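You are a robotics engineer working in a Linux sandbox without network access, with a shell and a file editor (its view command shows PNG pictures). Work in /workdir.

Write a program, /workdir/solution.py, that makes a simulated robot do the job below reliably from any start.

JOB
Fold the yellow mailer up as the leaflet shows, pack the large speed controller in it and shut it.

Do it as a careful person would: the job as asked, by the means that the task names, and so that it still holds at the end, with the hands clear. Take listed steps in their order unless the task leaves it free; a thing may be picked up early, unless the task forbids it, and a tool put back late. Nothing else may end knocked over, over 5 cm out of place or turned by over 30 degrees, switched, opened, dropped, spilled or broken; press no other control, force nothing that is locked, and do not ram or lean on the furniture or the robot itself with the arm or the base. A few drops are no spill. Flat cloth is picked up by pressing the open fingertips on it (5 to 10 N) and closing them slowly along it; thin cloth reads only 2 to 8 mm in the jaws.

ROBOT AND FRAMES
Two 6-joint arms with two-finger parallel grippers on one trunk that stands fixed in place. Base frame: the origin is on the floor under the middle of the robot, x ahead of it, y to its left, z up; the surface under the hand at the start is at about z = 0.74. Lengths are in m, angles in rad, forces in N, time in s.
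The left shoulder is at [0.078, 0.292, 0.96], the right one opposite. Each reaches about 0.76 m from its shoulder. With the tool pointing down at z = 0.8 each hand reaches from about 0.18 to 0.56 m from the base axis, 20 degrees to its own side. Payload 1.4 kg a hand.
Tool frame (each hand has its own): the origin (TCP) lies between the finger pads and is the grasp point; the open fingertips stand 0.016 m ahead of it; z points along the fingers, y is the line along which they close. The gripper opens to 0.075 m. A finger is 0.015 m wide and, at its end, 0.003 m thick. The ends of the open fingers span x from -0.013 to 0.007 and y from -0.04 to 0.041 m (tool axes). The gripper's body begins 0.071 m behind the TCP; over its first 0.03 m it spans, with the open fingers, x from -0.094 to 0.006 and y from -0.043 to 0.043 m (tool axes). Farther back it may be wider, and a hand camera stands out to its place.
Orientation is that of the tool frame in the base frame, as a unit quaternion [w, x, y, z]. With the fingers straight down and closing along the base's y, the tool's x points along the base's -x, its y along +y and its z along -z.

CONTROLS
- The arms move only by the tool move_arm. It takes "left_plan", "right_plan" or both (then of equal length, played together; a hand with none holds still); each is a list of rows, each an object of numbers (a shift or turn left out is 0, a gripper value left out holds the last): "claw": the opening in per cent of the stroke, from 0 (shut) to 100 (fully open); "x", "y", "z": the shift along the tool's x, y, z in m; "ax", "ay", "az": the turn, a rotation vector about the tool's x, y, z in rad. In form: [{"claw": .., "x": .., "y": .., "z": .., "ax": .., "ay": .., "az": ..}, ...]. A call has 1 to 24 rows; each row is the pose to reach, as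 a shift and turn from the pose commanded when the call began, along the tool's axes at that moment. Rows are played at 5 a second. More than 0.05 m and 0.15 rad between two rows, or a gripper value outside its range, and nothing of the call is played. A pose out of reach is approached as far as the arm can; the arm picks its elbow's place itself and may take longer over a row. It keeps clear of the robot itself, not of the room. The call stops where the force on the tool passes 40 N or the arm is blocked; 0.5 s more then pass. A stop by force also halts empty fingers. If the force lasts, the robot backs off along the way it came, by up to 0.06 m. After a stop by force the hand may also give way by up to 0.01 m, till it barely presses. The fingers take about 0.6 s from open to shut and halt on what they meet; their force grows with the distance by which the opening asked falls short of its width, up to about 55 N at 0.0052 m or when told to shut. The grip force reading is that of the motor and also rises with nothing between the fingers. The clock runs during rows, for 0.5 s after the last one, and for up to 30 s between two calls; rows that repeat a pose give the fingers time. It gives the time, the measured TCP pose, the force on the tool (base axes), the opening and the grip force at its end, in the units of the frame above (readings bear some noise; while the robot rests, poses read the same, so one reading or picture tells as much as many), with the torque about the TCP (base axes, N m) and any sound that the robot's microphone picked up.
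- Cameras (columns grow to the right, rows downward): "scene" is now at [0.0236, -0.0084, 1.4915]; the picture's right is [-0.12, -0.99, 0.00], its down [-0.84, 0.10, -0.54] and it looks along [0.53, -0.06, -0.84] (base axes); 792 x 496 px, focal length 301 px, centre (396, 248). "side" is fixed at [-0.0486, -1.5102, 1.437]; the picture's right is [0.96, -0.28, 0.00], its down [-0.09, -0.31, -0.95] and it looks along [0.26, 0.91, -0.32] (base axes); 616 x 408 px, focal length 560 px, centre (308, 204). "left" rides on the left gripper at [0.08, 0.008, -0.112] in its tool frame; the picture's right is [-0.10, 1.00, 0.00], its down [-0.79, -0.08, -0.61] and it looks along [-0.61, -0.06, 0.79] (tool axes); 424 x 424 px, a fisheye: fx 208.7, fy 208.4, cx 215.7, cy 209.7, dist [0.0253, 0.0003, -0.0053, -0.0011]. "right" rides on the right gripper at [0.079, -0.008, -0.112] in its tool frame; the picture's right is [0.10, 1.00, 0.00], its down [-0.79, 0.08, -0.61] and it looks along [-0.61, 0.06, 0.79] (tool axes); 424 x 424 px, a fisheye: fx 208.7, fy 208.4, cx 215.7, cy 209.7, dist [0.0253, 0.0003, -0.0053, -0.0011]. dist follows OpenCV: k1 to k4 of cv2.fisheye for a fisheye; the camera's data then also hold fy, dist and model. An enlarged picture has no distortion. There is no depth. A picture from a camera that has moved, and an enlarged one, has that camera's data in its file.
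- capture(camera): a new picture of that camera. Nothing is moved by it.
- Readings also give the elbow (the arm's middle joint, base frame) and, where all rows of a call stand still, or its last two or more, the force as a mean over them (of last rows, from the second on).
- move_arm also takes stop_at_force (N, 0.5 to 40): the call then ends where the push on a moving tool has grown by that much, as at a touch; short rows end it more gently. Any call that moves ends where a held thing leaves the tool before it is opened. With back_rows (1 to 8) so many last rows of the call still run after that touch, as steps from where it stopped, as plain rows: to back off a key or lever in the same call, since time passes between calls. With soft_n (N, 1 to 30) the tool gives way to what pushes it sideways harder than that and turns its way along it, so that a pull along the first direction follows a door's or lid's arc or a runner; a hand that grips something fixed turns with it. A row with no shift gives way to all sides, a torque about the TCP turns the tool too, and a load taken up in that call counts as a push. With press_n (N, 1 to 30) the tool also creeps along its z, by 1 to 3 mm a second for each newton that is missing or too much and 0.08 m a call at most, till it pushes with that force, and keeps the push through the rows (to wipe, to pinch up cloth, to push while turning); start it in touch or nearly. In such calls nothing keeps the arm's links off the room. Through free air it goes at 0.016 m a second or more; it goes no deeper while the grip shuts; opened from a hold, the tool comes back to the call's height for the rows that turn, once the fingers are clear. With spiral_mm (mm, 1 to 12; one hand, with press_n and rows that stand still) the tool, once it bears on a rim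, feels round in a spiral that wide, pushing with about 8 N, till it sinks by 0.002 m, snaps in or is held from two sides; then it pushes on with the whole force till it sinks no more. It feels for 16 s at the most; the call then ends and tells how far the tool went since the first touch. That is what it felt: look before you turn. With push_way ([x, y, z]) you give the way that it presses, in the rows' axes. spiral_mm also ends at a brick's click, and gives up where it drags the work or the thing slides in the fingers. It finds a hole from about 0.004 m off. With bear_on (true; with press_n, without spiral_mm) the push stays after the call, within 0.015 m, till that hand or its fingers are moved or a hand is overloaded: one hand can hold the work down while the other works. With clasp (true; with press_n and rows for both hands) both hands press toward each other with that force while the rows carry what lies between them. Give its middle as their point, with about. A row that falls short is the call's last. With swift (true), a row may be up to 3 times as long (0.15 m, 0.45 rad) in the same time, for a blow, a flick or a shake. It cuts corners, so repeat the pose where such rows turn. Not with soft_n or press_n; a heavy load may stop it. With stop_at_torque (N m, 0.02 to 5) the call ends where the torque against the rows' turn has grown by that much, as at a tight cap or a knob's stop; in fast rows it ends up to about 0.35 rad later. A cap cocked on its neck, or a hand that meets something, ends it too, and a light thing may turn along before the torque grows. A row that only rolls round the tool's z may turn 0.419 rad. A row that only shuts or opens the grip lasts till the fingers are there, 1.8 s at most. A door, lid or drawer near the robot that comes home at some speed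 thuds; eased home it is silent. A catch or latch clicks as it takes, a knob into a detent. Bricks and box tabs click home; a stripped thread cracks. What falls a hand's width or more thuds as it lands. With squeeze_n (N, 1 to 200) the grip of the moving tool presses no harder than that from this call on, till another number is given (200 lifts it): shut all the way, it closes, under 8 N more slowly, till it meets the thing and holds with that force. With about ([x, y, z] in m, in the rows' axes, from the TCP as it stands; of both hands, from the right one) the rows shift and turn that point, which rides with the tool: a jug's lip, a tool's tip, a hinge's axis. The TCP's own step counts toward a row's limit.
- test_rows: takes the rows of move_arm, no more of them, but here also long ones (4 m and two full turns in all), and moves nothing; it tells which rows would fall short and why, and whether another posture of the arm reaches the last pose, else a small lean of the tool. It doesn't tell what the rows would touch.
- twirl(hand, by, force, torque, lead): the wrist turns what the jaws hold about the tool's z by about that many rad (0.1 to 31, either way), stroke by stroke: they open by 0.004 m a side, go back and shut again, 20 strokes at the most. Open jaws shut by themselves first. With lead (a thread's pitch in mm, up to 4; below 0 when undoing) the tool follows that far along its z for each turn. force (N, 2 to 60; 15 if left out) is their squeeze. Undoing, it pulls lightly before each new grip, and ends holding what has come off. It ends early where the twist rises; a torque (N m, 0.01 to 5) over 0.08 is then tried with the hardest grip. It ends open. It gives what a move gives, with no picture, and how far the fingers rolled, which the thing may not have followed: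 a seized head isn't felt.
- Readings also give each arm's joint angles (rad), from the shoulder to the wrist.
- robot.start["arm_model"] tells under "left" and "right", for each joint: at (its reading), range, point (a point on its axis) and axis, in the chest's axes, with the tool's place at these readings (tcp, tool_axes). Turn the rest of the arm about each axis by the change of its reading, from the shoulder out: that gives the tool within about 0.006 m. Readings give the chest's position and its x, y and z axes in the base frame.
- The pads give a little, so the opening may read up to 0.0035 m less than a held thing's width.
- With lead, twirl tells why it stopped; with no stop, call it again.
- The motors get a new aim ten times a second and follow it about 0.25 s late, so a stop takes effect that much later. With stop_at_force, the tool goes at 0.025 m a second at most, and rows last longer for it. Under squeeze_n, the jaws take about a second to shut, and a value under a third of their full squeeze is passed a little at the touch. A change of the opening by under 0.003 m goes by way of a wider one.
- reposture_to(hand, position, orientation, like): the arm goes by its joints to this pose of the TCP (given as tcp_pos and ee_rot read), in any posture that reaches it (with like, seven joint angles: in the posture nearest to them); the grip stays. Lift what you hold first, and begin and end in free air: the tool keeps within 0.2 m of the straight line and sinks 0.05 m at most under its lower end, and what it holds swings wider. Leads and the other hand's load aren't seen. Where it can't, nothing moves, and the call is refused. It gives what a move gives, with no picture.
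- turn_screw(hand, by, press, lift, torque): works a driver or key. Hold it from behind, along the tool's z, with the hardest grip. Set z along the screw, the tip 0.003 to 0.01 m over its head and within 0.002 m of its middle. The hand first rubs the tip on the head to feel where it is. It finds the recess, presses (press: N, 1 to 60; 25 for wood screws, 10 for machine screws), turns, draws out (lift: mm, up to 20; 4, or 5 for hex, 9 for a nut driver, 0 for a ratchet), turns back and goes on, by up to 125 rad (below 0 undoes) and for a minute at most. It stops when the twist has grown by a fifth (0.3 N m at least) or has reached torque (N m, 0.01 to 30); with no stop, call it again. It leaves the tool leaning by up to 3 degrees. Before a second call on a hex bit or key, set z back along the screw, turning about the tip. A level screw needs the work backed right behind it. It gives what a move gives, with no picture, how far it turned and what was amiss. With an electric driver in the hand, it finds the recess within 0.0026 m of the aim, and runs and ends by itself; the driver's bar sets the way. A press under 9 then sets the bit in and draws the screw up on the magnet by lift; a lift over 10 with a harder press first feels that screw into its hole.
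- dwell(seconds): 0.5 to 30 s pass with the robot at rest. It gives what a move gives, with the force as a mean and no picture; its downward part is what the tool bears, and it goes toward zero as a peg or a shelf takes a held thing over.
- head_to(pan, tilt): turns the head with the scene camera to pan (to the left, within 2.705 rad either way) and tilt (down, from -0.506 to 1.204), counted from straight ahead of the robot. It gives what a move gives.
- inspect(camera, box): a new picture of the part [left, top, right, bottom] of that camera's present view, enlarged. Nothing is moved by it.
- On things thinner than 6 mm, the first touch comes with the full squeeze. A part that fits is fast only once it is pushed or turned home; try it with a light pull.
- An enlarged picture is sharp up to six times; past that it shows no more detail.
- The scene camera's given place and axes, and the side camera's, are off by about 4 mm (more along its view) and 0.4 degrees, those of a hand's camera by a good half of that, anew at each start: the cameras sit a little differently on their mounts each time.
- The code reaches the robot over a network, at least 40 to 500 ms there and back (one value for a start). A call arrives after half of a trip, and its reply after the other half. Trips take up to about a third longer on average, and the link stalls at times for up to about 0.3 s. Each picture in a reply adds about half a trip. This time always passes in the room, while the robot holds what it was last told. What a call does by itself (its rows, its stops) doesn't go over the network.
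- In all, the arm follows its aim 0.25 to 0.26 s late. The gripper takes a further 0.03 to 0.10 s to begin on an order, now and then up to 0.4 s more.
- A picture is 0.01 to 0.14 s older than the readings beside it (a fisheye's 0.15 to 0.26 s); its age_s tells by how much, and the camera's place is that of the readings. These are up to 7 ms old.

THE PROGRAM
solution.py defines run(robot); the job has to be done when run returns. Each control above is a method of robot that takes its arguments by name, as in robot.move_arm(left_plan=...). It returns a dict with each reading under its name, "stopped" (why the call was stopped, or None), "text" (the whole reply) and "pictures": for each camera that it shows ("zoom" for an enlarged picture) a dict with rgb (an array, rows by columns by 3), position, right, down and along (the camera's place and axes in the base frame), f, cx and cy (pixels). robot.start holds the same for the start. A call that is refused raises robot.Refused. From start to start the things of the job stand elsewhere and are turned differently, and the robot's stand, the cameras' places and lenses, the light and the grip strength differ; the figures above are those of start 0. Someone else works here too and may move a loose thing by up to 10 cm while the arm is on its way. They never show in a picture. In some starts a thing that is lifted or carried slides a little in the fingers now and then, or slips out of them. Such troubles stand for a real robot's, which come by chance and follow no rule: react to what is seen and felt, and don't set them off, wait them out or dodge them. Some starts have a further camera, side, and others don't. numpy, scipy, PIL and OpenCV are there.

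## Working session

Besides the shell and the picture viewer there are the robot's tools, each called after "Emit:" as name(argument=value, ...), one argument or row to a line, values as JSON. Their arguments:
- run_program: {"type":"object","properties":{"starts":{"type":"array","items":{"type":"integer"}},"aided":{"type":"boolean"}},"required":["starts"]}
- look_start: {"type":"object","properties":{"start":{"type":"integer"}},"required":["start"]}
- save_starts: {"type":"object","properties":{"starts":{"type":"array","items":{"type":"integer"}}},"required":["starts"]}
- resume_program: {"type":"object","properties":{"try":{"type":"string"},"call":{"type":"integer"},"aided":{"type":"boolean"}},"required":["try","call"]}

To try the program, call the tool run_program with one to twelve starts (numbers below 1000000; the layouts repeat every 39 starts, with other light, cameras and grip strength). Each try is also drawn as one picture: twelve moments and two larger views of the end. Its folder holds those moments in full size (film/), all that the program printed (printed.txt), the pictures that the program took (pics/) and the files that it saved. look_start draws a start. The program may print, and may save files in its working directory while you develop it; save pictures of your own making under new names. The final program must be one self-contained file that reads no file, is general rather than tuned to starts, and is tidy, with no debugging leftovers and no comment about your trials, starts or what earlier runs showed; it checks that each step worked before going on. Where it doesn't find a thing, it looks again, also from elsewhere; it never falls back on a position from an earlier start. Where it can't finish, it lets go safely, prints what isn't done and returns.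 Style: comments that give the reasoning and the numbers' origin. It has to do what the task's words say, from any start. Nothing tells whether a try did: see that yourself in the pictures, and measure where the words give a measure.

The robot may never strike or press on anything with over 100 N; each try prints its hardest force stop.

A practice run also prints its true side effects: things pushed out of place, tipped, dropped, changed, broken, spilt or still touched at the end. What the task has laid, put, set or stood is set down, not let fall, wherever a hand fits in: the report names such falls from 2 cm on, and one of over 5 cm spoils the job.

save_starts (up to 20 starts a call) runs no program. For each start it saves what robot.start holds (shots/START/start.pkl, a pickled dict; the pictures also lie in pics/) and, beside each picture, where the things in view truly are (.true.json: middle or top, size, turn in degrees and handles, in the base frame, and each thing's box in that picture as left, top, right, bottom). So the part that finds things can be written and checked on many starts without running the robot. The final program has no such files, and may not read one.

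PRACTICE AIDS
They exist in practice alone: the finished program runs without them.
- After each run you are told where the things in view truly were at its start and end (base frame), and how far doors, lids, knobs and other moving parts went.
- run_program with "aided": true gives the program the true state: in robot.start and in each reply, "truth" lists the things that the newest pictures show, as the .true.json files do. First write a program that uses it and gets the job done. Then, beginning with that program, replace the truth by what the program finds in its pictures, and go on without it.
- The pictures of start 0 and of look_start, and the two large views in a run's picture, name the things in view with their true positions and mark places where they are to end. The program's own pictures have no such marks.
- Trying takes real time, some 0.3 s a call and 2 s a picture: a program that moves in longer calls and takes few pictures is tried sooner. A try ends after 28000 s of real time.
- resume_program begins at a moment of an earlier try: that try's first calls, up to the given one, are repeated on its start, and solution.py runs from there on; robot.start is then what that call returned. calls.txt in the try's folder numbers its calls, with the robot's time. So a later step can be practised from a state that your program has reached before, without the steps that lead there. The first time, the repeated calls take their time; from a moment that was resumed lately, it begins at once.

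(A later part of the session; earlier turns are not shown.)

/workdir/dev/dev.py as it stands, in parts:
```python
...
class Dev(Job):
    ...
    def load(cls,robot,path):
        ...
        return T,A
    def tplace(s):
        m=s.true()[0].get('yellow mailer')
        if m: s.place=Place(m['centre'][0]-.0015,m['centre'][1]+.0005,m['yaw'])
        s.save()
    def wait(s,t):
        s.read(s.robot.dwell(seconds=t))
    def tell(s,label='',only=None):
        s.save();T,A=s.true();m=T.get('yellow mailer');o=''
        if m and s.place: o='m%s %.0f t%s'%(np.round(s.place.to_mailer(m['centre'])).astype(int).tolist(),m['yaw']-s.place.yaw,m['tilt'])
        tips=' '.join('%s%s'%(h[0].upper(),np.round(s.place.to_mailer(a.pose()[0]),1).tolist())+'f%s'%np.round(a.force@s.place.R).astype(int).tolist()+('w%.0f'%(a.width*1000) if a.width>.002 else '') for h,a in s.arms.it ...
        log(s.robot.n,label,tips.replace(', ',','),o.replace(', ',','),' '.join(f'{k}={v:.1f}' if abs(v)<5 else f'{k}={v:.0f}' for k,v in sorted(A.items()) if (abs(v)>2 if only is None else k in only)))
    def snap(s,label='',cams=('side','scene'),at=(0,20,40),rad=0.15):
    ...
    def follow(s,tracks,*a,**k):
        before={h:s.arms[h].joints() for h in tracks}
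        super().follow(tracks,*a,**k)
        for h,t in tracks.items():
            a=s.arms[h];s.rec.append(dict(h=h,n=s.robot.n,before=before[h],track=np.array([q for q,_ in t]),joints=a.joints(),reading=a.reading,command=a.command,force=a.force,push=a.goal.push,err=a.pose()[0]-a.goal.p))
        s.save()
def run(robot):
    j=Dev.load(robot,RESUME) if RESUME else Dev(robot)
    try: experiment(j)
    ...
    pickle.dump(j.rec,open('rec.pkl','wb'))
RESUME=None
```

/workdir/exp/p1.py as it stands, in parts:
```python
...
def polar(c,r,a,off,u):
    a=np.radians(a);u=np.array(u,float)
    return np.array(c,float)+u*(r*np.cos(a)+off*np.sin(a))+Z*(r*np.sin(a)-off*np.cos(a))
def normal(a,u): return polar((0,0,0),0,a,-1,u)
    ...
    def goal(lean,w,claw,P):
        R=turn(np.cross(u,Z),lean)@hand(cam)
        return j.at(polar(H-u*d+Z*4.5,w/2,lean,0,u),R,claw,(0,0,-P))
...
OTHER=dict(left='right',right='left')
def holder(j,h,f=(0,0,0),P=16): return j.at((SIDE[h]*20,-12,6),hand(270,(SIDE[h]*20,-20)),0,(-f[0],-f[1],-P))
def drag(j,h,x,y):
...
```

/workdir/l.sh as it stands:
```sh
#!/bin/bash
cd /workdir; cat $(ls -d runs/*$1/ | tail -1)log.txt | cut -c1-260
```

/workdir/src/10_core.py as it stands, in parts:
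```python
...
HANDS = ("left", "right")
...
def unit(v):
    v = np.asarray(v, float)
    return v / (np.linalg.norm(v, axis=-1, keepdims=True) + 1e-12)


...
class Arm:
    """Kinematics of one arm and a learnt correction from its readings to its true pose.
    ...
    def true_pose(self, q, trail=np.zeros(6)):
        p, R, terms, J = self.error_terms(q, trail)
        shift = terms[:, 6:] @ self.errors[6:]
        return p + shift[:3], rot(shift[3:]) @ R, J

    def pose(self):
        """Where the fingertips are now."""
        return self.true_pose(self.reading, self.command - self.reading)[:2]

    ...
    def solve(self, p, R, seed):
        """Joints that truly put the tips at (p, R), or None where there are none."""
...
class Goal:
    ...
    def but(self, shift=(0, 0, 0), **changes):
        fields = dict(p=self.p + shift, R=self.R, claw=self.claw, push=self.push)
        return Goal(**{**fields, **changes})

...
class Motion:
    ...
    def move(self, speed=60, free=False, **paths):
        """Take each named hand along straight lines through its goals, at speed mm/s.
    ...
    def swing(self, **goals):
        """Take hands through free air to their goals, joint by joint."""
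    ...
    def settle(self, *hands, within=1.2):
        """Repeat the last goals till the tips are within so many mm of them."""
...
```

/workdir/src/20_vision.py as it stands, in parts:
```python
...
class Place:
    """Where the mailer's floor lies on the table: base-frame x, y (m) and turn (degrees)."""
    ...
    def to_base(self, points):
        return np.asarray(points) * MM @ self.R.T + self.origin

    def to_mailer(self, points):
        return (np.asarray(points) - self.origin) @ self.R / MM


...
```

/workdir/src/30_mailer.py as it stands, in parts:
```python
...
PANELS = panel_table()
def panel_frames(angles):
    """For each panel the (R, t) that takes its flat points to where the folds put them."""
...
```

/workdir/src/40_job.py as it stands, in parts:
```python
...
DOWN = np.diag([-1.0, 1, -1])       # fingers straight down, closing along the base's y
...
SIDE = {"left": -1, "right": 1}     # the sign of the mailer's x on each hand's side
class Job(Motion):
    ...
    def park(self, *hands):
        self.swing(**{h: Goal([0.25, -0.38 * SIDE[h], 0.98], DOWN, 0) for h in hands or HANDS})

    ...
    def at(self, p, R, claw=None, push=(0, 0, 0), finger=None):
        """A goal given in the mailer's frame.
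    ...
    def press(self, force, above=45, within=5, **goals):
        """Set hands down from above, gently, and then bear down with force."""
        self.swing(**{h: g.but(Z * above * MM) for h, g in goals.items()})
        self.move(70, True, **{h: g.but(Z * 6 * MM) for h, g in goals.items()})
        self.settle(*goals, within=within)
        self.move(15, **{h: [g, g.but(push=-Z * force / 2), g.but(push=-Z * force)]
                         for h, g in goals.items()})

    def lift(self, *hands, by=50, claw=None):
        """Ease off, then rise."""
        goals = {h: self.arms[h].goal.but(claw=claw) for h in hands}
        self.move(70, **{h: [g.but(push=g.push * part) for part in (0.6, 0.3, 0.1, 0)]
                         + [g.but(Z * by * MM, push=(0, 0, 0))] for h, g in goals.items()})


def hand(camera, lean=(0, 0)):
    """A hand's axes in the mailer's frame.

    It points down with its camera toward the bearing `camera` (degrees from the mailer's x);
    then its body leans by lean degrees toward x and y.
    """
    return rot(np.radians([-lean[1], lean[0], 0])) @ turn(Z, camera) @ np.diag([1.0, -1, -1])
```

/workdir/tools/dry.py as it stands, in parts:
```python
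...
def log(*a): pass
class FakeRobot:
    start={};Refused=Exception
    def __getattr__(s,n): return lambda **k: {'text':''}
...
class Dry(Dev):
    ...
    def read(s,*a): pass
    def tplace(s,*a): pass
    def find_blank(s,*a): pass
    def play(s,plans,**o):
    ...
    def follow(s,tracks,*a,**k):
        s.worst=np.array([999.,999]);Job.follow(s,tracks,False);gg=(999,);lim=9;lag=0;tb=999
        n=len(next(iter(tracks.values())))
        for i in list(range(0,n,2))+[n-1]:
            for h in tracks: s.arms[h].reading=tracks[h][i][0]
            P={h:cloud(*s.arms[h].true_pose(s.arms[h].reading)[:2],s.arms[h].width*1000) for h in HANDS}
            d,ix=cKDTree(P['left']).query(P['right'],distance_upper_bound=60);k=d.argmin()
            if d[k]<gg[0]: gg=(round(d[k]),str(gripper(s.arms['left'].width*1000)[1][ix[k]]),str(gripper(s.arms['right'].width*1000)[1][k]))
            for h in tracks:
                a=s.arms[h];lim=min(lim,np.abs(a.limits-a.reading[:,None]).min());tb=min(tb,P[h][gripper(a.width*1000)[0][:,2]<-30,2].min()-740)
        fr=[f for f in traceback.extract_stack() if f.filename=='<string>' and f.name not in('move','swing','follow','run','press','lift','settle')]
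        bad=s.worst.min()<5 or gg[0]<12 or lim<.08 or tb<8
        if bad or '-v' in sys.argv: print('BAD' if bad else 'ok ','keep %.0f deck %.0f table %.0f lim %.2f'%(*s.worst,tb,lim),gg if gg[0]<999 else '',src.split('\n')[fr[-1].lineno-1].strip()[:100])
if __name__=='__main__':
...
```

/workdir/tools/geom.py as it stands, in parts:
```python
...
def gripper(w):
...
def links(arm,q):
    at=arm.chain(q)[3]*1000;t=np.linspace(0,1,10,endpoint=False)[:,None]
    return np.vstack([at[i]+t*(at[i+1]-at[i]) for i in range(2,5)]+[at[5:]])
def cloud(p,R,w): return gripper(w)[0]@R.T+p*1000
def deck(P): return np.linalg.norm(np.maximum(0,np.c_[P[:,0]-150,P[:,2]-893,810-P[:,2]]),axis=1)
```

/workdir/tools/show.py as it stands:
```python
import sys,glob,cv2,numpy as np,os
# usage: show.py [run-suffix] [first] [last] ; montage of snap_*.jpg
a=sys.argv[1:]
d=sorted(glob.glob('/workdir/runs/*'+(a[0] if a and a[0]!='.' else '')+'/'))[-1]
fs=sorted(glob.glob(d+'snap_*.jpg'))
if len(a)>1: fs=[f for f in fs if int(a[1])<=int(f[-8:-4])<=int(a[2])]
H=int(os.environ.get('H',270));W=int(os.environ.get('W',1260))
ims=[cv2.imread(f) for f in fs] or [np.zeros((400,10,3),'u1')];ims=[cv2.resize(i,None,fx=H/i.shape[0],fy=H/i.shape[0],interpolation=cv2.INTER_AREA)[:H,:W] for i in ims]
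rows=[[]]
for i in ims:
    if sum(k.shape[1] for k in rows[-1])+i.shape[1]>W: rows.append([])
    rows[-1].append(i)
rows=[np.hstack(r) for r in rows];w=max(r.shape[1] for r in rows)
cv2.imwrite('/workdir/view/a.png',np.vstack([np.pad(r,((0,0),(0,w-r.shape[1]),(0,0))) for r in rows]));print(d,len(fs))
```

View /workdir/view/a.png

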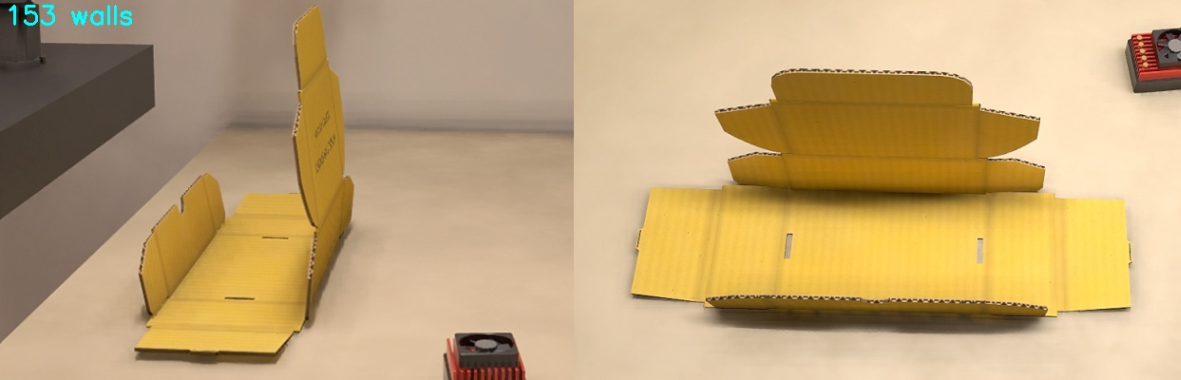

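```bash
cd /workdir; cat >> tools/geom.py <<'E'
_DT={}
def _dt(name):
    if name not in _DT:
        im=np.ones((900,900),'u1');cv2.fillPoly(im,[np.round((np.array(PANELS[name][3])+450)*16).astype('i4')],0,shift=4)
        _DT[name]=cv2.distanceTransform(im,cv2.DIST_L2,5)
    return _DT[name]
def panel_dist(P,angles,skip=()):
    out={}
    for n,(R,t) in panel_frames(angles).items():
        if n in skip: continue
        L=(P-t)@R;ij=np.clip(np.round(L[:,:2]+450).astype(int),0,899)
        out[n]=np.hypot(_dt(n)[ij[:,1],ij[:,0]],np.maximum(0,np.abs(L[:,2]-1.5)-1.5))
    return out
def box_clear(p,R,w,angles,skip=(),beyond=12):
    """tip p (mm) and axes R in the mailer's frame -> (distance, panel, distance along tool)"""
    G=gripper(w)[0];G=G[G[:,2]<-beyond];D=panel_dist(G@R.T+p,angles,skip)
    n=min(D,key=lambda k:D[k].min());i=D[n].argmin();return round(float(D[n][i]),1),n,np.round(G[i]).astype(int).tolist()
E
cat > tools/plan.py <<'E'
# interactive design helpers: python3 -c "exec(open('tools/plan.py').read()); ..."
import sys,pickle,glob,itertools
exec(''.join(open(f).read() for f in sorted(glob.glob('/workdir/src/*.py'))+['/workdir/dev/dev.py']));exec(open('/workdir/tools/geom.py').read())
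ST=pickle.load(open('/workdir/shots/28/start.pkl','rb'));ARMS={h:Arm(ST,h) for h in HANDS}
def check(h,p,R,w,A,place=Place(.385,.07,-90),skip=(),beyond=12):
    a=ARMS[h];p=np.array(p,float);P,RR=place.to_base(p),place.R@R
    seed=a.solve(np.array([.33,-.15*SIDE[h],.85]),DOWN,a.q0);q=a.solve(P,RR,seed)
    C=cloud(P,RR,w);far=gripper(w)[0][:,2]<-40
    o=dict(box=box_clear(p,R,w,A,skip,beyond),deck=round(deck(C).min()-10),table=round(C[far,2].min()-740),lim=-1,link=-1)
    if q is not None:
        o['lim']=round(float(np.abs(a.limits-q[:,None]).min()),2)
        o['link']=round(min(v.min() for v in panel_dist(place.to_mailer(links(a,q)/1000),A).values())-35)
    return o
def score(o,cap=15): return min(o['box'][0],cap)+min(0,o['deck']-25)/2+min(0,o['table']-30)/2+min(0,o['lim']-.15)*100+min(0,o['link']-15)/2
def best(h,p,w,A,B=range(180,421,15),LX=range(-10,61,10),LY=range(-40,21,10),n=3,cap=15,**k):
    s=SIDE[h];res=[]
    for b,lx,ly in itertools.product(B,LX,LY):
        R=hand(270+s*(b-270),(s*lx,ly))
        if box_clear(np.array(p,float),R,w,A,k.get('skip',()),k.get('beyond',12))[0]<1: continue
        o=check(h,p,R,w,A,**k);res.append((round(score(o,cap)-.01*np.hypot(lx,ly),1),b,lx,ly,o))
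    res.sort(key=lambda r:-r[0]);return res[:n]
E
cat > /tmp/t.py <<'E'
exec(open('/workdir/tools/plan.py').read())
def tip(s,sy,e,r=36,off=5,z=20):
    c,n=np.cos(np.radians(e)),np.sin(np.radians(e))
    return np.array([s*80,sy*54,z])+r*np.array([s*c,-sy*n,0])+off*np.array([s*n,sy*c,0])
for h in HANDS:
  s=SIDE[h]
  for sy,ear in((1,'back'),(-1,'front')):
    for e in(0,45,90,120,155):
        A={'front':80,'back':85,'lid':12,f'{h} {ear} ear':e}
        if sy<0: A[f'{h} back ear']=88
        print(h,ear,e,[r[:4] for r in best(h,tip(s,sy,e),0,A,B=range(210,421,30),n=6,skip=(f'{h} {ear} ear',))])
E
time python3 /tmp/t.py
```

```text
left back 0 [(np.float64(14.9), 240, 10, 10), (np.float64(14.8), 240, 20, 10), (np.float64(14.7), 210, 20, 20), (np.float64(14.7), 210, 30, -10), (np.float64(14.7), 210, 30, 0), (np.float64(14.7), 210, 30, 10)]
left back 45 [(np.float64(14.7), 210, 10, -30), (np.float64(14.7), 210, 30, 10), (np.float64(14.7), 360, -10, -30), (np.float64(14.7), 360, 0, -30), (np.float64(14.7), 360, 10, -30), (np.float64(14.6), 210, 0, -40)]
left back 90 [(np.float64(14.8), 360, 10, -20), (np.float64(14.7), 210, 10, -30), (np.float64(14.7), 360, 10, -30), (np.float64(14.7), 360, 20, -20), (np.float64(14.7), 390, 20, -20), (np.float64(14.6), 210, 20, -30)]
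left back 120 [(np.float64(14.8), 360, 10, -20), (np.float64(14.7), 360, 0, -30), (np.float64(14.7), 360, 20, -20), (np.float64(14.7), 390, 20, -20), (np.float64(14.6), 360, 30, -20), (np.float64(14.6), 360, 40, -20)]
left back 155 [(np.float64(14.7), 360, -10, -30), (np.float64(14.7), 360, 0, -30), (np.float64(14.7), 360, 10, -30), (np.float64(14.6), 360, 20, -30), (np.float64(14.6), 360, 30, -30), (np.float64(13.0), 360, 40, -30)]
left front 0 [(np.float64(15.0), 210, 0, 0), (np.float64(14.9), 210, -10, -10), (np.float64(14.9), 210, -10, 0), (np.float64(14.9), 210, 0, -10), (np.float64(14.9), 210, 0, 10), (np.float64(14.9), 210, 10, -10)]
left front 45 [(np.float64(15.0), 210, 0, 0), (np.float64(14.9), 210, -10, -10), (np.float64(14.9), 210, 0, -10), (np.float64(14.9), 210, 10, -10), (np.float64(14.9), 210, 10, 0), (np.float64(14.9), 210, 10, 10)]
left front 90 [(np.float64(14.9), 210, 10, -10), (np.float64(14.9), 360, 0, -10), (np.float64(14.9), 360, 10, -10), (np.float64(14.8), 210, 10, -20), (np.float64(14.8), 210, 20, -10), (np.float64(14.8), 210, 20, 0)]
left front 120 [(np.float64(14.9), 360, 0, -10), (np.float64(14.9), 360, 10, -10), (np.float64(14.8), 360, 20, -10), (np.float64(14.7), 210, 30, -10), (np.float64(14.7), 360, 30, -10), (np.float64(14.7), 360, 30, 0)]
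left front 155 [(np.float64(14.6), 360, 40, 10), (np.float64(11.0), 210, 20, 0), (np.float64(9.5), 210, 30, 0), (np.float64(9.5), 390, 40, 10), (np.float64(8.3), 360, 40, 0), (np.float64(8.0), 360, 30, 0)]
right back 0 [(np.float64(14.9), 240, 10, 10), (np.float64(14.8), 240, 20, 10), (np.float64(14.7), 210, 20, 20), (np.float64(14.7), 210, 30, -10), (np.float64(14.7), 210, 30, 0), (np.float64(14.7), 210, 30, 10)]
right back 45 [(np.float64(14.7), 210, 10, -30), (np.float64(14.7), 210, 30, 10), (np.float64(14.7), 360, -10, -30), (np.float64(14.7), 360, 0, -30), (np.float64(14.7), 360, 10, -30), (np.float64(14.6), 210, 0, -40)]
right back 90 [(np.float64(14.8), 360, -10, -20), (np.float64(14.8), 360, 0, -20), (np.float64(14.8), 360, 10, -20), (np.float64(14.7), 210, 10, -30), (np.float64(14.7), 360, 10, -30), (np.float64(14.7), 360, 20, -20)]
right back 120 [(np.float64(14.8), 360, -10, -20), (np.float64(14.8), 360, 0, -20), (np.float64(14.8), 360, 10, -20), (np.float64(14.7), 360, 0, -30), (np.float64(14.7), 360, 20, -20), (np.float64(14.7), 390, 20, -20)]
right back 155 [(np.float64(14.7), 360, -10, -30), (np.float64(14.7), 360, 0, -30), (np.float64(14.7), 360, 10, -30), (np.float64(14.6), 360, 20, -30), (np.float64(14.6), 360, 30, -30), (np.float64(13.0), 360, 40, -30)]
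right front 0 [(np.float64(15.0), 210, 0, 0), (np.float64(15.0), 420, 0, 0), (np.float64(14.9), 210, -10, -10), (np.float64(14.9), 210, -10, 0), (np.float64(14.9), 210, 0, -10), (np.float64(14.9), 210, 0, 10)]
right front 45 [(np.float64(15.0), 210, 0, 0), (np.float64(14.9), 210, -10, -10), (np.float64(14.9), 210, 0, -10), (np.float64(14.9), 210, 10, -10), (np.float64(14.9), 210, 10, 0), (np.float64(14.9), 210, 10, 10)]
right front 90 [(np.float64(14.9), 210, 10, -10), (np.float64(14.9), 360, 0, -10), (np.float64(14.9), 360, 10, -10), (np.float64(14.8), 210, 10, -20), (np.float64(14.8), 210, 20, -10), (np.float64(14.8), 210, 20, 0)]
right front 120 [(np.float64(14.9), 360, 0, -10), (np.float64(14.9), 360, 10, -10), (np.float64(14.8), 360, 20, -10), (np.float64(14.7), 210, 30, -10), (np.float64(14.7), 360, 30, -10), (np.float64(14.7), 360, 30, 0)]
right front 155 [(np.float64(13.2), 390, 40, 20), (np.float64(13.1), 360, 40, 10), (np.float64(11.7), 360, 10, 0), (np.float64(11.3), 360, 0, 0), (np.float64(11.0), 210, 20, 0), (np.float64(10.3), 360, 20, 0)]
real	0m45.384s
user	0m45.037s
sys	0m0.127s
```

```bash
cd /workdir; sed -i 's/res.append((round(score(o,cap)-.01\*np.hypot(lx,ly),1)/res.append((round(float(score(o,cap)-.01*np.hypot(lx,ly)),1)/' tools/plan.py; cat > /tmp/t.py <<'E'
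exec(open('/workdir/tools/plan.py').read())
def tip(s,sy,e,r=36,off=5,z=20):
    c,n=np.cos(np.radians(e)),np.sin(np.radians(e))
    return np.array([s*80,sy*54,z])+r*np.array([s*c,-sy*n,0])+off*np.array([s*n,sy*c,0])
h='right';s=1
for sy,ear,K in((1,'back',((0,45,90,120),(280,300,350,360),(35,35,30,20),(0,-15,-25,-28))),(-1,'front',((0,90,155),(360,360,360),(25,25,25),(-5,-8,0)))):
    for e in(0,20,45,70,90,120,140,155):
        A={'front':80,'back':85,'lid':12,f'{h} {ear} ear':e}
        if sy<0: A[f'{h} back ear']=88
        b,lx,ly=[np.interp(e,K[0],k) for k in K[1:]]
        print(ear,e,check(h,tip(s,sy,e),hand(b,(lx,ly)),0,A,skip=(f'{h} {ear} ear',)),box_clear(tip(s,sy,e),hand(b,(lx,ly)),0,A,beyond=25))
A={'front':80,'back':85,'lid':12}
for p,R in(((-20,-12,5),hand(180,(-20,0))),((-40,-15,5),hand(180,(-20,-5))),((-40,-15,5),hand(180,(-30,-5)))):
    print(p,check('left',p,R,0,A),[round(cKDTree(cloud(np.array(p)/1000,R,0)).query(cloud(tip(1,sy,155)/1000,hand(360,l),0))[0].min()) for sy,l in((1,(20,-28)),(-1,(25,0)))])
E
python3 /tmp/t.py
```

```text
back 0 {'box': (12.0, 'right wing', [0, 40, -78]), 'deck': 182, 'table': 46, 'lim': 0.89, 'link': 64} (6.4, 'right back ear', [2, 8, -26])
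back 20 {'box': (5.6, 'right wing', [-32, 40, -78]), 'deck': 155, 'table': 45, 'lim': 0.95, 'link': 47} (5.4, 'right back ear', [2, 8, -26])
back 45 {'box': (0.0, 'right wing', [-48, 14, -42]), 'deck': 129, 'table': 45, 'lim': 1.0, 'link': 32} (0.0, 'right wing', [-48, 14, -42])
back 70 {'box': (0.0, 'right wing', [-71, -21, -58]), 'deck': 138, 'table': 49, 'lim': 0.88, 'link': 32} (0.0, 'right wing', [-71, -21, -58])
back 90 {'box': (15.6, 'lid', [-94, -40, -78]), 'deck': 158, 'table': 45, 'lim': 0.81, 'link': 51} (7.0, 'right back ear', [-16, 0, -26])
back 120 {'box': (15.2, 'right front ear', [6, 40, -78]), 'deck': 150, 'table': 46, 'lim': 0.96, 'link': 47} (7.5, 'right back ear', [-12, -8, -26])
back 140 {'box': (19.2, 'front', [6, 40, -78]), 'deck': 157, 'table': 46, 'lim': 1.03, 'link': 40} (9.7, 'right back ear', [-16, -8, -26])
back 155 {'box': (14.5, 'right wing', [6, -40, -78]), 'deck': 164, 'table': 46, 'lim': 1.08, 'link': 33} (11.1, 'right back ear', [-12, -8, -26])
front 0 {'box': (19.6, 'front', [-34, 0, -30]), 'deck': 116, 'table': 54, 'lim': 0.8, 'link': 75} (4.2, 'right front ear', [-26, 0, -26])
front 20 {'box': (18.4, 'front', [-34, 9, -30]), 'deck': 127, 'table': 54, 'lim': 0.83, 'link': 67} (3.2, 'right front ear', [-21, 0, -26])
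front 45 {'box': (19.1, 'front', [-34, 9, -30]), 'deck': 140, 'table': 54, 'lim': 0.89, 'link': 55} (1.0, 'right front ear', [-26, 8, -26])
front 70 {'box': (23.4, 'front', [-29, 12, -38]), 'deck': 148, 'table': 53, 'lim': 0.95, 'link': 42} (0.0, 'right front ear', [-21, 8, -26])
front 90 {'box': (22.0, 'right back ear', [-9, -5, -14]), 'deck': 151, 'table': 53, 'lim': 0.99, 'link': 35} (0.0, 'right front ear', [-16, 8, -26])
front 120 {'box': (21.6, 'front', [-3, 17, -50]), 'deck': 156, 'table': 54, 'lim': 1.11, 'link': 19} (1.0, 'right front ear', [-16, 8, -26])
front 140 {'box': (15.8, 'front', [6, 17, -50]), 'deck': 154, 'table': 55, 'lim': 1.15, 'link': 15} (1.2, 'right front ear', [-12, 8, -26])
front 155 {'box': (10.7, 'front', [6, 16, -46]), 'deck': 151, 'table': 56, 'lim': 1.12, 'link': 15} (2.3, 'right front ear', [-12, 8, -26])
(-20, -12, 5) {'box': (13.1, 'floor', [6, 0, -14]), 'deck': 173, 'table': 42, 'lim': 0.99, 'link': -21} [1, 1]
(-40, -15, 5) {'box': (12.6, 'floor', [6, -5, -14]), 'deck': 160, 'table': 41, 'lim': 0.86, 'link': -1} [0, 1]
(-40, -15, 5) {'box': (10.6, 'floor', [6, -5, -14]), 'deck': 159, 'table': 37, 'lim': 0.77, 'link': 2} [0, 1]
```

```bash
cd /workdir; cat > /tmp/t.py <<'E'
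exec(open('/workdir/tools/plan.py').read())
from multiprocessing import Pool
def tip(s,sy,e,r=38,off=5,z=20):
    c,n=np.cos(np.radians(e)),np.sin(np.radians(e))
    return np.array([s*80,sy*54,z])+r*np.array([s*c,-sy*n,0])+off*np.array([s*n,sy*c,0])
h='right';s=1
def f(a):
    sy,b,lx,ly=a;ear='back' if sy>0 else 'front';c=[]
    for e in(0,25,50,80,105,120,135,150):
        A={'front':80,'back':85,'lid':12,f'{h} {ear} ear':e}
        if sy<0: A[f'{h} back ear']=75
        o=check(h,tip(s,sy,e),hand(b,(lx,ly)),0,A,skip=(f'{h} {ear} ear',));c.append(round(score(o)))
        if c[-1]<3: break
    return (float(np.minimum.accumulate(c).clip(0).sum()),a,c)
for sy in(1,-1):
    with Pool() as P: r=P.map(f,list(itertools.product([sy],range(195,421,15),range(0,66,10),range(-40,11,10))))
    r.sort(key=lambda x:-x[0]);print(*r[:7],sep='\n')
E
nproc; time OMP_NUM_THREADS=1 python3 /tmp/t.py
```

```text
2
(98.0, (1, 390, 50, -20), [14, 14, 14, 14, 13, 10, 10, 9])
(97.0, (1, 225, 40, -30), [15, 15, 15, 15, 15, 14, 8, 0])
(97.0, (1, 405, 50, -10), [15, 15, 15, 15, 15, 13, 8, 1])
(94.0, (1, 210, 30, -30), [15, 15, 15, 15, 12, 10, 10, 2])
(92.0, (1, 240, 40, -40), [14, 14, 14, 14, 14, 13, 8, 1])
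(91.0, (1, 240, 50, -30), [14, 14, 14, 14, 14, 14, 7, -2])
(87.0, (1, 390, 40, -20), [11, 15, 15, 15, 15, 15, 15, 10])
(118.0, (-1, 375, 30, 0), [15, 15, 15, 15, 15, 15, 15, 13])
(117.0, (-1, 360, 40, 0), [15, 15, 15, 15, 15, 15, 15, 12])
(117.0, (-1, 375, 40, 0), [15, 15, 15, 15, 15, 15, 15, 12])
(116.0, (-1, 360, 30, 0), [15, 15, 15, 15, 15, 14, 14, 13])
(110.0, (-1, 345, 20, -10), [15, 15, 15, 15, 15, 15, 13, 7])
(110.0, (-1, 360, 20, -10), [15, 15, 15, 15, 15, 15, 13, 7])
(108.0, (-1, 375, 20, 0), [15, 15, 15, 15, 12, 12, 14, 12])
real	0m16.794s
user	0m31.988s
sys	0m0.192s
```

```bash
cd /workdir; python3 - <<'E'
import re
s=open('tools/dry.py').read()
s=s.replace("gg=(999,);lim=9","gg=(999,);bx=(999,);lim=9")
s=s.replace("""                a=s.arms[h];lim=""","""                a=s.arms[h]
                if ANG:
                    p,R=a.true_pose(a.reading)[:2];bx=min(bx,box_clear(s.place.to_mailer(p),s.place.R.T@R,a.width*1000,ANG,SKIP+['floor'],14)+(h[0],),key=lambda x:x[0])
                lim=""")
s=s.replace("or tb<8","or tb<8 or bx[0]<4").replace("gg if gg[0]<999 else '',","gg if gg[0]<999 else '',bx if bx[0]<10 else '',")
s=s.replace("    def tplace(s,*a): pass","    def tplace(s,*a):\n        if a: s.place=Place(*a)")
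open('tools/dry.py','w').write(s)
s=open('dev/dev.py').read()
s=s.replace("def tplace(s):","def tplace(s,*a):").replace("RESUME=None","RESUME=None;ANG={};SKIP=[]")
open('dev/dev.py','w').write(s)
s=open('exp/p1.py').read()
s=s[:s.index('def holder')]+'''def holder(j,h,f=(0,0,0),P=16,x=18): return j.at((SIDE[h]*x,-12,6.5),hand(270+90*SIDE[h],(SIDE[h]*35,-8)),0,(-f[0],-f[1],-P))
def mir(h,b,lx,ly): return hand(270+SIDE[h]*(b-270),(SIDE[h]*lx,ly))
def drag(j,h,x,y):
    j.press(8,above=70,**{h:j.at((SIDE[h]*20,-12,5),mir(h,360,25,-10),0)})
    d=np.array([x-j.place.x,y-j.place.y,0]);g=j.arms[h].goal;SKIP[:]=list(PANELS)[2:]
    j.move(30,**{h:[g.but(d*.2,push=g.push+unit(d)*4),g.but(d,push=g.push+unit(d)*4)]});j.lift(h,by=20);j.tplace(x,y,-90);j.tell('dragged');SKIP[:]=[]
def poke(j,h,hinge,sy,r,z,R,F,steps,off=6,snap=True):
    s=SIDE[h];o=OTHER[h]
    def g(e,k=1,r=r,off=off):
        c,n=np.cos(np.radians(e)),np.sin(np.radians(e))
        d=np.array([s*c,-sy*n,0]);out=np.array([s*n,sy*c,0]);f=-out*k*F*np.interp(e,(0,18,60,110),(0,1,1,.6))
        return j.at(np.array([s*hinge[0],hinge[1],z])+r*d+off*out,R,0,f)
    def go(sp,G): j.move(sp,**{h:G})
    j.move(80,True,**{h:[g(0,0,r+45,off+10),g(0,0,r,off+10)]});j.tell('ready')
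    for E in steps:
        go(40,[g(e) for e in E]);j.tell('%d lag%s'%(E[-1],(j.arms[h].pose()[0]-j.arms[h].goal.p)@j.place.R*1000))
    if snap: j.snap('in',('side',) if s>0 else (h,),at=(80,0,40),rad=.11)
    j.wait(3)
    go(70,[g(e,0) for e in np.linspace(steps[-1][-1]-15,70,4)]+[g(70,0,r,60)]);j.tell('rest')
'''
open('exp/p1.py','w').write(s)
E
cat exp/p1.py - <<'E' | ./b.sh
RESUME=(33,153)
def experiment(j):
    j.tplace(.341,.075,-89);ANG.update(front=79,back=85,lid=12)
    drag(j,'left',.385,.07)
    j.press(16,above=25,left=holder(j,'left',P=0))
    j.swing(right=j.at((170,70,60),mir('right',390,42,-20),0))
    ST=((0,15,30),(45,60),(75,90),(105,120),(135,150))
    SKIP[:]=['right back ear','right front ear']
    poke(j,'right',(80,53),1,38,20,mir('right',390,42,-20),2.4,ST,off=9)
    poke(j,'right',(80,-55),-1,38,20,mir('right',372,38,0),2.4,ST)
    j.lift('left','right',by=70);j.park();j.snap('ears',at=(0,0,60),rad=.17)
E
python3 tools/dry.py
```

```text
BAD keep 404 deck 103 table 101 lim 0.13  (0.0, 'flap', [-71, 21, -58], 'l') j.press(8,above=70,**{h:j.at((SIDE[h]*20,-12,5),mir(h,360,25,-10),0)})
BAD keep 118 deck 109 table 35 lim 0.47  (2.3, 'right wing', [-56, -40, -78], 'r') j.move(80,True,**{h:[g(0,0,r+45,off+10),g(0,0,r,off+10)]});j.tell('ready')
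BAD keep 36 deck 109 table 42 lim 0.86 (9, 'finger', 'finger')  def go(sp,G): j.move(sp,**{h:G})
BAD keep 128 deck 122 table 100 lim 0.11  (2.6, 'flap', [-82, 40, -78], 'l') self.swing(**{h: Goal([0.25, -0.38 * SIDE[h], 0.98], DOWN, 0) for h in hands or HANDS})
dry done
```

```bash
cd /workdir; cat >> exp/p1.py <<'E'
def ready(j,*hs): j.swing(**{h:j.at((SIDE[h]*230,-30,120),mir(h,360,25,-10),0) for h in hs or HANDS})
E
cat exp/p1.py - <<'E' | ./b.sh
RESUME=(33,153)
def experiment(j):
    j.tplace(.341,.075,-89);ANG.update(front=79,back=85,lid=12);ready(j)
    drag(j,'left',.385,.07)
    j.press(16,above=25,left=holder(j,'left',P=0,x=25))
    j.swing(right=j.at((170,62,60),mir('right',392,45,-20),0))
    ST=((0,15,30),(45,60),(75,90),(105,120),(135,150))
    SKIP[:]=['right back ear','right front ear']
    poke(j,'right',(80,53),1,38,20,mir('right',392,45,-20),2.4,ST,off=8)
    poke(j,'right',(80,-55),-1,38,20,mir('right',372,38,0),2.4,ST)
    j.lift('left','right',by=70);ready(j);j.snap('ears',at=(0,0,60),rad=.17)
E
python3 tools/dry.py
```

```text
dry done
```

Emit:
resume_program(
  try="033_start28",
  call=153,
  aided=true,
)

```text
start 28: the program ran to its end; ended at 416 s after 32 calls; force stops 0; side effects: none; picture: runs/035_start28/film.png
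truly, at the start (base frame, m): yellow mailer middle [0.406, 0.127, 0.741], turned -70.0 degrees; large speed controller middle [0.524, -0.156, 0.758], turned 98.0 degrees; yellow mailer inside top [0.41, 0.128, 0.743], turned -70.0 degrees; blue plug middle [0.372, -0.531, 0.746], turned -180.0 degrees; orange plug middle [0.317, -0.531, 0.746], turned -180.0 degrees; blue lead middle [0.375, -0.415, 0.743]; orange lead middle [0.32, -0.415, 0.743]; red plug middle [0.262, -0.529, 0.746], turned -180.0 degrees; red lead middle [0.265, -0.415, 0.743]; yellow mailer left front ear middle [0.299, 0.197, 0.741], turned to -0.0 degrees (shut 90.0, open 0.0); yellow mailer left outer wall middle [0.369, 0.23, 0.741], turned to -0.0 degrees (shut 90.0, open 0.0); yellow mailer front wall middle [0.333, 0.1, 0.741], turned to 0.0 degrees (shut 90.0, open 0.0); blue plug middle [0.372, -0.298, 0.746], turned 0.0 degrees; yellow mailer left wall top middle [0.359, 0.258, 0.741], turned to -0.0 degrees (shut 90.0, open 0.0); orange plug middle [0.317, -0.298, 0.746], turned 0.0 degrees; yellow mailer left inner wall middle [0.349, 0.285, 0.741], turned to -0.0 degrees (shut 90.0, open 0.0)
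truly, at the end (base frame, m): yellow mailer middle [0.361, 0.075, 0.741], turned -87.0 degrees; large speed controller middle [0.524, -0.156, 0.758], turned 98.0 degrees; yellow mailer inside top [0.365, 0.075, 0.743], turned -87.0 degrees; yellow mailer right inner wall middle [0.368, -0.094, 0.744], turned to 7.5 degrees (shut 90.0, open 0.0); yellow mailer left inner wall middle [0.353, 0.243, 0.745], turned to 6.5 degrees (shut 90.0, open 0.0); yellow mailer right wall top middle [0.367, -0.065, 0.742], turned to -1.3 degrees (shut 90.0, open 0.0); yellow mailer left wall top middle [0.354, 0.214, 0.742], turned to 0.5 degrees (shut 90.0, open 0.0); yellow mailer left front ear middle [0.298, 0.174, 0.766], turned to -0.6 degrees (shut 90.0, open 0.0); yellow mailer left lid wing middle [0.43, 0.169, 0.842], turned to 0.1 degrees (shut 90.0, open 0.0); yellow mailer right outer wall middle [0.366, -0.035, 0.742], turned to 0.1 degrees (shut 90.0, open 0.0); orange plug middle [0.317, -0.298, 0.746], turned 0.0 degrees; yellow mailer right front ear middle [0.327, -0.006, 0.772], turned to 91.1 degrees (shut 90.0, open 0.0); yellow mailer right lid wing middle [0.438, -0.013, 0.842], turned to 0.0 degrees (shut 90.0, open 0.0); yellow mailer left outer wall middle [0.356, 0.185, 0.742], turned to 0.1 degrees (shut 90.0, open 0.0); blue plug middle [0.372, -0.298, 0.746], turned 0.0 degrees; yellow mailer left back ear middle [0.417, 0.18, 0.765], turned to -4.8 degrees (shut 90.0, open 0.0)
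truly, parts that move: yellow mailer left front ear turns from 90 (shut) to 0 (open) degrees: -0 at the start, -0.6 to -0 on the way, -0.6 at the end; yellow mailer left outer wall turns from 90 (shut) to 0 (open) degrees: -0 at the start, -0 to 0.1 on the way, 0.1 at the end; yellow mailer front wall turns from 90 (shut) to 0 (open) degrees: 0 at the start, 0 to 89.2 on the way, 74.4 at the end; yellow mailer left wall top turns from 90 (shut) to 0 (open) degrees: -0 at the start, -0 to 0.6 on the way, 0.5 at the end; yellow mailer left inner wall turns from 90 (shut) to 0 (open) degrees: -0 at the start, -0 to 6.5 on the way, 6.5 at the end; yellow mailer left lid wing turns from 90 (shut) to 0 (open) degrees: 0.1 at the start, 0.1 to 0.1 on the way, 0.1 at the end; yellow mailer right inner wall turns from 90 (shut) to 0 (open) degrees: 7.3 at the start, 7.3 to 7.5 on the way, 7.5 at the end; yellow mailer right wall top turns from 90 (shut) to 0 (open) degrees: -1.5 at the start, -1.5 to -1.3 on the way, -1.3 at the end
```

```bash
cd /workdir; ./l.sh; H=300 python3 tools/show.py
```

```text
  !! 157 ['the left forearm leant on something, up to 5 N']
  !! 158 ['the left forearm leant on something, up to 6 N']
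159 dragged L[-13.6,14.0,24.6]f[0,0,-2] R[226.4,-48.6,122.8]f[0,0,1] m[1,1,1] 0 t0 B=76 F=79 lI=6 lbe=-4.9 lid=10 rbe=-4.9
164 ready L[-25.1,-13.4,8.1]f[1,0,15] R[131.5,76.5,16.6]f[4,-2,3] m[1,1,1] 0 t0 B=76 F=79 lbe=-4.9 lid=10 rI=7 rbe=-13
165 30 lag[11.5 10.9  3.8] L[-25.3,-13.4,8.0]f[1,-1,15] R[128.5,51.8,23.8]f[6,2,1] m[1,1,1] 0 t0 B=77 F=79 lbe=-4.9 lid=10 rI=7 rbe=19
166 60 lag[-4.9 -0.5  5.1] L[-26.9,-12.5,8.0]f[0,-2,18] R[101.0,23.5,25.1]f[0,1,-1] m[-1,4,1] 2 t0 B=80 F=79 lbe=-4.9 lid=10 rI=7 rbe=68
167 90 lag[-7.6 -2.5  3. ] L[-26.9,-12.5,8.0]f[1,0,16] R[80.4,12.5,23.0]f[2,-2,3] m[-1,4,1] 2 t0 B=79 F=79 lbe=-4.9 lid=10 rI=8 rbe=96
168 120 lag[-5.   0.9  3.8] L[-26.9,-12.5,8.0]f[0,0,16] R[62.9,17.0,23.8]f[3,-2,2] m[-1,4,1] 2 t0 B=77 F=79 lbe=-4.9 lid=10 rI=8 rbe=118
169 150 lag[-3.3  2.2  3.2] L[-26.9,-12.5,8.0]f[1,1,17] R[47.8,29.3,23.2]f[4,-2,2] m[-1,4,1] 2 t0 B=73 F=79 lbe=-4.9 lid=10 rI=8 rbe=144
170 snap in L[-26.9,-12.5,8.0]f[1,1,17] R[47.8,29.3,23.2]f[4,-2,2] m[-1,4,1] 2 t0 B=73 F=79 lbe=-4.8 lid=10 rI=8 rbe=144
172 rest L[-26.9,-12.5,8.0]f[1,0,16] R[150.9,39.6,21.5]f[-2,2,-4] m[-1,4,1] 2 t0 B=73 F=79 lbe=-4.8 lid=10 rI=8 rbe=83
173 ready L[-26.9,-12.5,8.0]f[1,0,17] R[115.3,-70.2,21.1]f[2,-1,1] m[-1,4,1] 2 t0 B=73 F=79 lbe=-4.8 lid=10 rI=8 rbe=83
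174 30 lag[ 0.2  5.9 -0.1] L[-27.0,-12.4,8.0]f[0,0,16] R[116.1,-35.3,19.9]f[2,-5,0] m[-1,4,1] 2 t0 B=73 F=89 lbe=-4.8 lid=10 rI=8 rbe=83 rfe=31
175 60 lag[-6.7 11.2  5.1] L[-27.0,-12.4,8.0]f[1,0,16] R[97.5,-13.9,25.1]f[3,-3,1] m[-1,4,1] 2 t0 B=73 F=86 lbe=-4.8 lid=10 rI=8 rbe=83 rfe=75
176 90 lag[-5.8  3.1  3.5] L[-27.0,-12.5,8.0]f[1,0,16] R[80.2,-13.9,23.5]f[4,-2,2] m[-1,4,1] 2 t0 B=73 F=81 lbe=-4.8 lid=10 rI=8 rbe=83 rfe=98
177 120 lag[-5.6 -1.8  1.5] L[-27.0,-12.5,8.0]f[0,-1,17] R[60.6,-20.9,21.5]f[3,-2,3] m[-1,4,1] 2 t0 B=73 F=77 lbe=-4.8 lid=10 rI=8 rbe=83 rfe=130
178 150 lag[-2.4 -5.2 -0.2] L[-27.0,-12.6,8.0]f[1,-1,17] R[47.7,-36.0,19.8]f[-1,3,0] m[-1,4,1] 2 t0 B=73 F=74 lbe=-4.8 lid=10 rI=8 rbe=83 rfe=158
179 snap in L[-27.0,-12.6,8.0]f[1,-1,17] R[47.7,-36.0,19.8]f[-1,3,0] m[-1,4,1] 2 t0 B=73 F=74 lbe=-4.8 lid=10 rI=8 rbe=83 rfe=158
181 rest L[-27.0,-12.6,8.0]f[1,0,15] R[149.6,-38.6,19.7]f[-2,2,-3] m[-1,4,1] 2 t0 B=73 F=74 lbe=-4.8 lid=10 rI=8 rbe=83 rfe=91
185 snap ears L[-232.0,-29.4,120.7]f[0,3,-1] R[229.7,-28.8,121.9]f[-1,3,-2] m[-1,4,1] 2 t0 lI=6 lbe=-4.8 rI=8 rfe=91
/workdir/runs/035_start28/ 3
```

View /workdir/view/a.png

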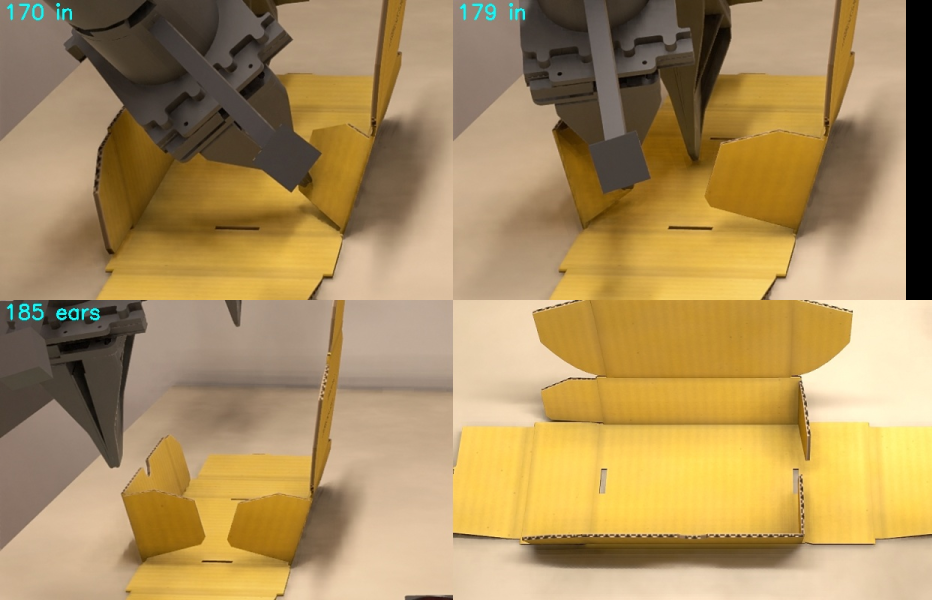

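```bash
cd /workdir; python3 - <<'E'
s=open('tools/dry.py').read()
s=s.replace("""                lim=""","""                    bx=min(bx,(round(min(v.min() for v in panel_dist(s.place.to_mailer(links(a,a.reading)/1000),ANG).values())-42),'LINK',h[0]),key=lambda x:x[0])
                lim=""")
open('tools/dry.py','w').write(s)
E
cat >> exp/p1.py <<'E'
def holder2(j,h,f=(0,0,0),P=20): return j.at((SIDE[h]*52,-18,5.5),mir(h,270,14,-18),0,(-f[0],-f[1],-P))
def spatula(j,h):
    s=SIDE[h];u=s*X;R=mir(h,270,45,-12);y=-22;H=(s*83.3,y,1.5)
    g=lambda p,f=(0,0,0):j.at(np.array(p,float),R,60,f,finger=u)
    j.swing(**{h:g((s*207,y,40))});j.move(60,True,**{h:g((s*207,y,8))});j.settle(h)
    j.move(30,**{h:[g((s*196,y,8)),g((s*180,y,11))]});j.tell('under')
    j.move(60,**{h:[g(polar(H,95,a,3,u),2*normal(a,u)) for a in(15,30,45,60,75,85)]});j.tell('up')
    j.move(80,**{h:[g(polar(H,100,60,3,u)),g(polar(H,140,45,3,u))]});j.tell('rest')
def roll_goal(j,h,phi,r=36,y=-18,k=1):
    s=SIDE[h];u=s*X
    if phi<=90: p=polar((s*83.3,y,1.5),59.8+r,phi,4,u)
    else: p=polar(polar((s*83.3,y,54.5),6.8,45+phi/2,0,u),r,phi,np.interp(phi,(180,270),(4,1.5)),u)
    lean=np.interp(phi,(40,90,180,240),(35,20,15,0))
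    w=0 if phi<=90 else np.interp(phi,(90,150),(0,50)) if phi<170 else (np.interp(phi,(180,210),(89,85))-s*p[0])/np.cos(np.radians(lean))
    f=normal(phi,u)*np.interp(phi,(40,90,105,180),(0,2.5,5,6))*k
    if phi>180: f[0]=-s*np.interp(phi,(180,225),(0,3))
    return j.at(p,mir(h,270,lean,-18),w/.75,f,finger=-u),holder2(j,OTHER[h],f*.6)
def roll(j,h,steps,snap=()):
    for S in steps:
        G=[roll_goal(j,h,a) for a in S];j.move(40,**{h:[g[0] for g in G],OTHER[h]:[g[1] for g in G]})
        lab='%d lag%s'%(S[-1],(j.arms[h].pose()[0]-j.arms[h].goal.p)@j.place.R*1000)
        j.snap(lab,('scene',),at=(70*SIDE[h],0,40),rad=.1) if S[-1] in snap else j.tell(lab)
E
cat exp/p1.py - <<'E' | ./b.sh
RESUME=(35,185)
def experiment(j):
    j.tplace(.36,.075,-87);ANG.update({'front':74,'back':73,'lid':10,'right back ear':85,'right front ear':90})
    j.swing(left=holder2(j,'left',P=0).but(j.place.R@[-.12,0,.09]))
    j.press(20,above=70,left=holder2(j,'left',P=0))
    SKIP[:]=['right inner','right top','right outer']
    spatula(j,'right')
    g=roll_goal(j,'right',30)[0];j.move(80,right=[g.but(j.place.R@[.04,0,.01]),g])
    roll(j,'right',((45,60,75,90),(105,120,135),(150,165,180),(195,210,225),(240,255),(270,)),snap=(135,180,225,270))
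    j.move(right=j.arms['right'].goal.but(claw=8));j.wait(1);j.tell('pinch')
    j.lift('right',by=70,claw=35);j.lift('left',by=70);j.snap('off',at=(60,0,30),rad=.1)
E
python3 tools/dry.py
```

```text
BAD keep 207 deck -10 table 32 lim 0.57   j.press(20,above=70,left=holder2(j,'left',P=0))
BAD keep 208 deck -10 table 55 lim 0.57   j.swing(**{h:g((s*207,y,40))});j.move(60,True,**{h:g((s*207,y,8))});j.settle(h)
BAD keep 219 deck -10 table 23 lim 0.55   j.swing(**{h:g((s*207,y,40))});j.move(60,True,**{h:g((s*207,y,8))});j.settle(h)
BAD keep 228 deck -10 table 23 lim 0.55   j.swing(**{h:g((s*207,y,40))});j.move(60,True,**{h:g((s*207,y,8))});j.settle(h)
BAD keep 230 deck -10 table 23 lim 0.55   j.swing(**{h:g((s*207,y,40))});j.move(60,True,**{h:g((s*207,y,8))});j.settle(h)
BAD keep 230 deck -10 table 23 lim 0.55   j.swing(**{h:g((s*207,y,40))});j.move(60,True,**{h:g((s*207,y,8))});j.settle(h)
BAD keep 191 deck -10 table 23 lim 0.55   j.move(30,**{h:[g((s*196,y,8)),g((s*180,y,11))]});j.tell('under')
BAD keep 76 deck -10 table 38 lim 0.56   j.move(60,**{h:[g(polar(H,95,a,3,u),2*normal(a,u)) for a in(15,30,45,60,75,85)]});j.tell('up')
BAD keep 89 deck -10 table 101 lim 0.63   j.move(80,**{h:[g(polar(H,100,60,3,u)),g(polar(H,140,45,3,u))]});j.tell('rest')
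BAD keep 207 deck -10 table 64 lim 0.51   g=roll_goal(j,'right',30)[0];j.move(80,right=[g.but(j.place.R@[.04,0,.01]),g])
BAD keep 89 deck -10 table 32 lim 0.53   G=[roll_goal(j,h,a) for a in S];j.move(40,**{h:[g[0] for g in G],OTHER[h]:[g[1] for g in G]})
BAD keep 58 deck -10 table 32 lim 0.57   G=[roll_goal(j,h,a) for a in S];j.move(40,**{h:[g[0] for g in G],OTHER[h]:[g[1] for g in G]})
BAD keep 55 deck -10 table 32 lim 0.57   G=[roll_goal(j,h,a) for a in S];j.move(40,**{h:[g[0] for g in G],OTHER[h]:[g[1] for g in G]})
BAD keep 36 deck -10 table 32 lim 0.57 (57, 'rack', 'rack') (2.6, 'right front ear', [6, -18, -16], 'r') G=[roll_goal(j,h,a) for a in S];j.move(40,**{h:[g[0] for g in G],OTHER[h]:[g[1] for g in G]})
BAD keep 32 deck -10 table 32 lim 0.57 (58, 'rack', 'rack') (0.0, 'right front ear', [-4, -10, -16], 'r') G=[roll_goal(j,h,a) for a in S];j.move(40,**{h:[g[0] for g in G],OTHER[h]:[g[1] for g in G]})
BAD keep 41 deck -10 table 32 lim 0.57  (3.5, 'right front ear', [6, 5, -16], 'r') G=[roll_goal(j,h,a) for a in S];j.move(40,**{h:[g[0] for g in G],OTHER[h]:[g[1] for g in G]})
BAD keep 32 deck -10 table 49 lim 1.11  (1.5, 'right front ear', [6, 3, -16], 'r') j.move(right=j.arms['right'].goal.but(claw=8));j.wait(1);j.tell('pinch')
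BAD keep 21 deck -10 table 49 lim 0.89   j.lift('right',by=70,claw=35);j.lift('left',by=70);j.snap('off',at=(60,0,30),rad=.1)
BAD keep 27 deck -10 table 32 lim 0.57   j.lift('right',by=70,claw=35);j.lift('left',by=70);j.snap('off',at=(60,0,30),rad=.1)
dry done
```

```bash
cd /workdir; python3 - <<'E'
s=open('tools/dry.py').read()
s=s.replace("if bad or '-v' in sys.argv: print('BAD' if bad else 'ok ',","if (bad and fr[-1].lineno not in SEEN) or '-v' in sys.argv: SEEN.add(fr[-1].lineno);print('BAD' if bad else 'ok ',").replace("class FakeRobot","SEEN=set()\nclass FakeRobot").replace("[:100])","[:60])")
open('tools/dry.py','w').write(s)
s=open('exp/p1.py').read()
s=s.replace("mir(h,360,25,-10),0)})\n    d=","mir(h,360,25,-18),0)})\n    d=").replace("g.but(d,push=g.push+unit(d)*4)","g.but(d+unit(d)*.01,push=g.push+unit(d)*5)")
open('exp/p1.py','w').write(s)
E
cat exp/p1.py - <<'E' | ./b.sh
RESUME=(35,185)
def experiment(j):
    j.tplace(.36,.075,-87);ANG.update({'front':74,'back':73,'lid':10,'right back ear':85,'right front ear':90})
    drag(j,'left',.405,.07)
    j.move(left=[j.arms['left'].goal.but(Z*.06),holder2(j,'left',P=0).but(j.place.R@[-.03,0,.08])])
    j.press(20,above=70,left=holder2(j,'left',P=0))
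    SKIP[:]=['right inner','right top','right outer','right front ear']
    spatula(j,'right')
    g=roll_goal(j,'right',30)[0];j.move(80,right=[g.but(j.place.R@[.04,0,.01]),g])
    roll(j,'right',((45,60,75,90),(105,120,135),(150,165,180),(195,210,225),(240,255),(270,)),snap=(135,180,225,270))
    j.move(right=j.arms['right'].goal.but(claw=8));j.wait(1);j.tell('pinch')
    j.lift('right',by=70,claw=35);j.lift('left',by=70);j.snap('off',at=(60,0,30),rad=.1)
E
python3 tools/dry.py
```

```text
dry done
```

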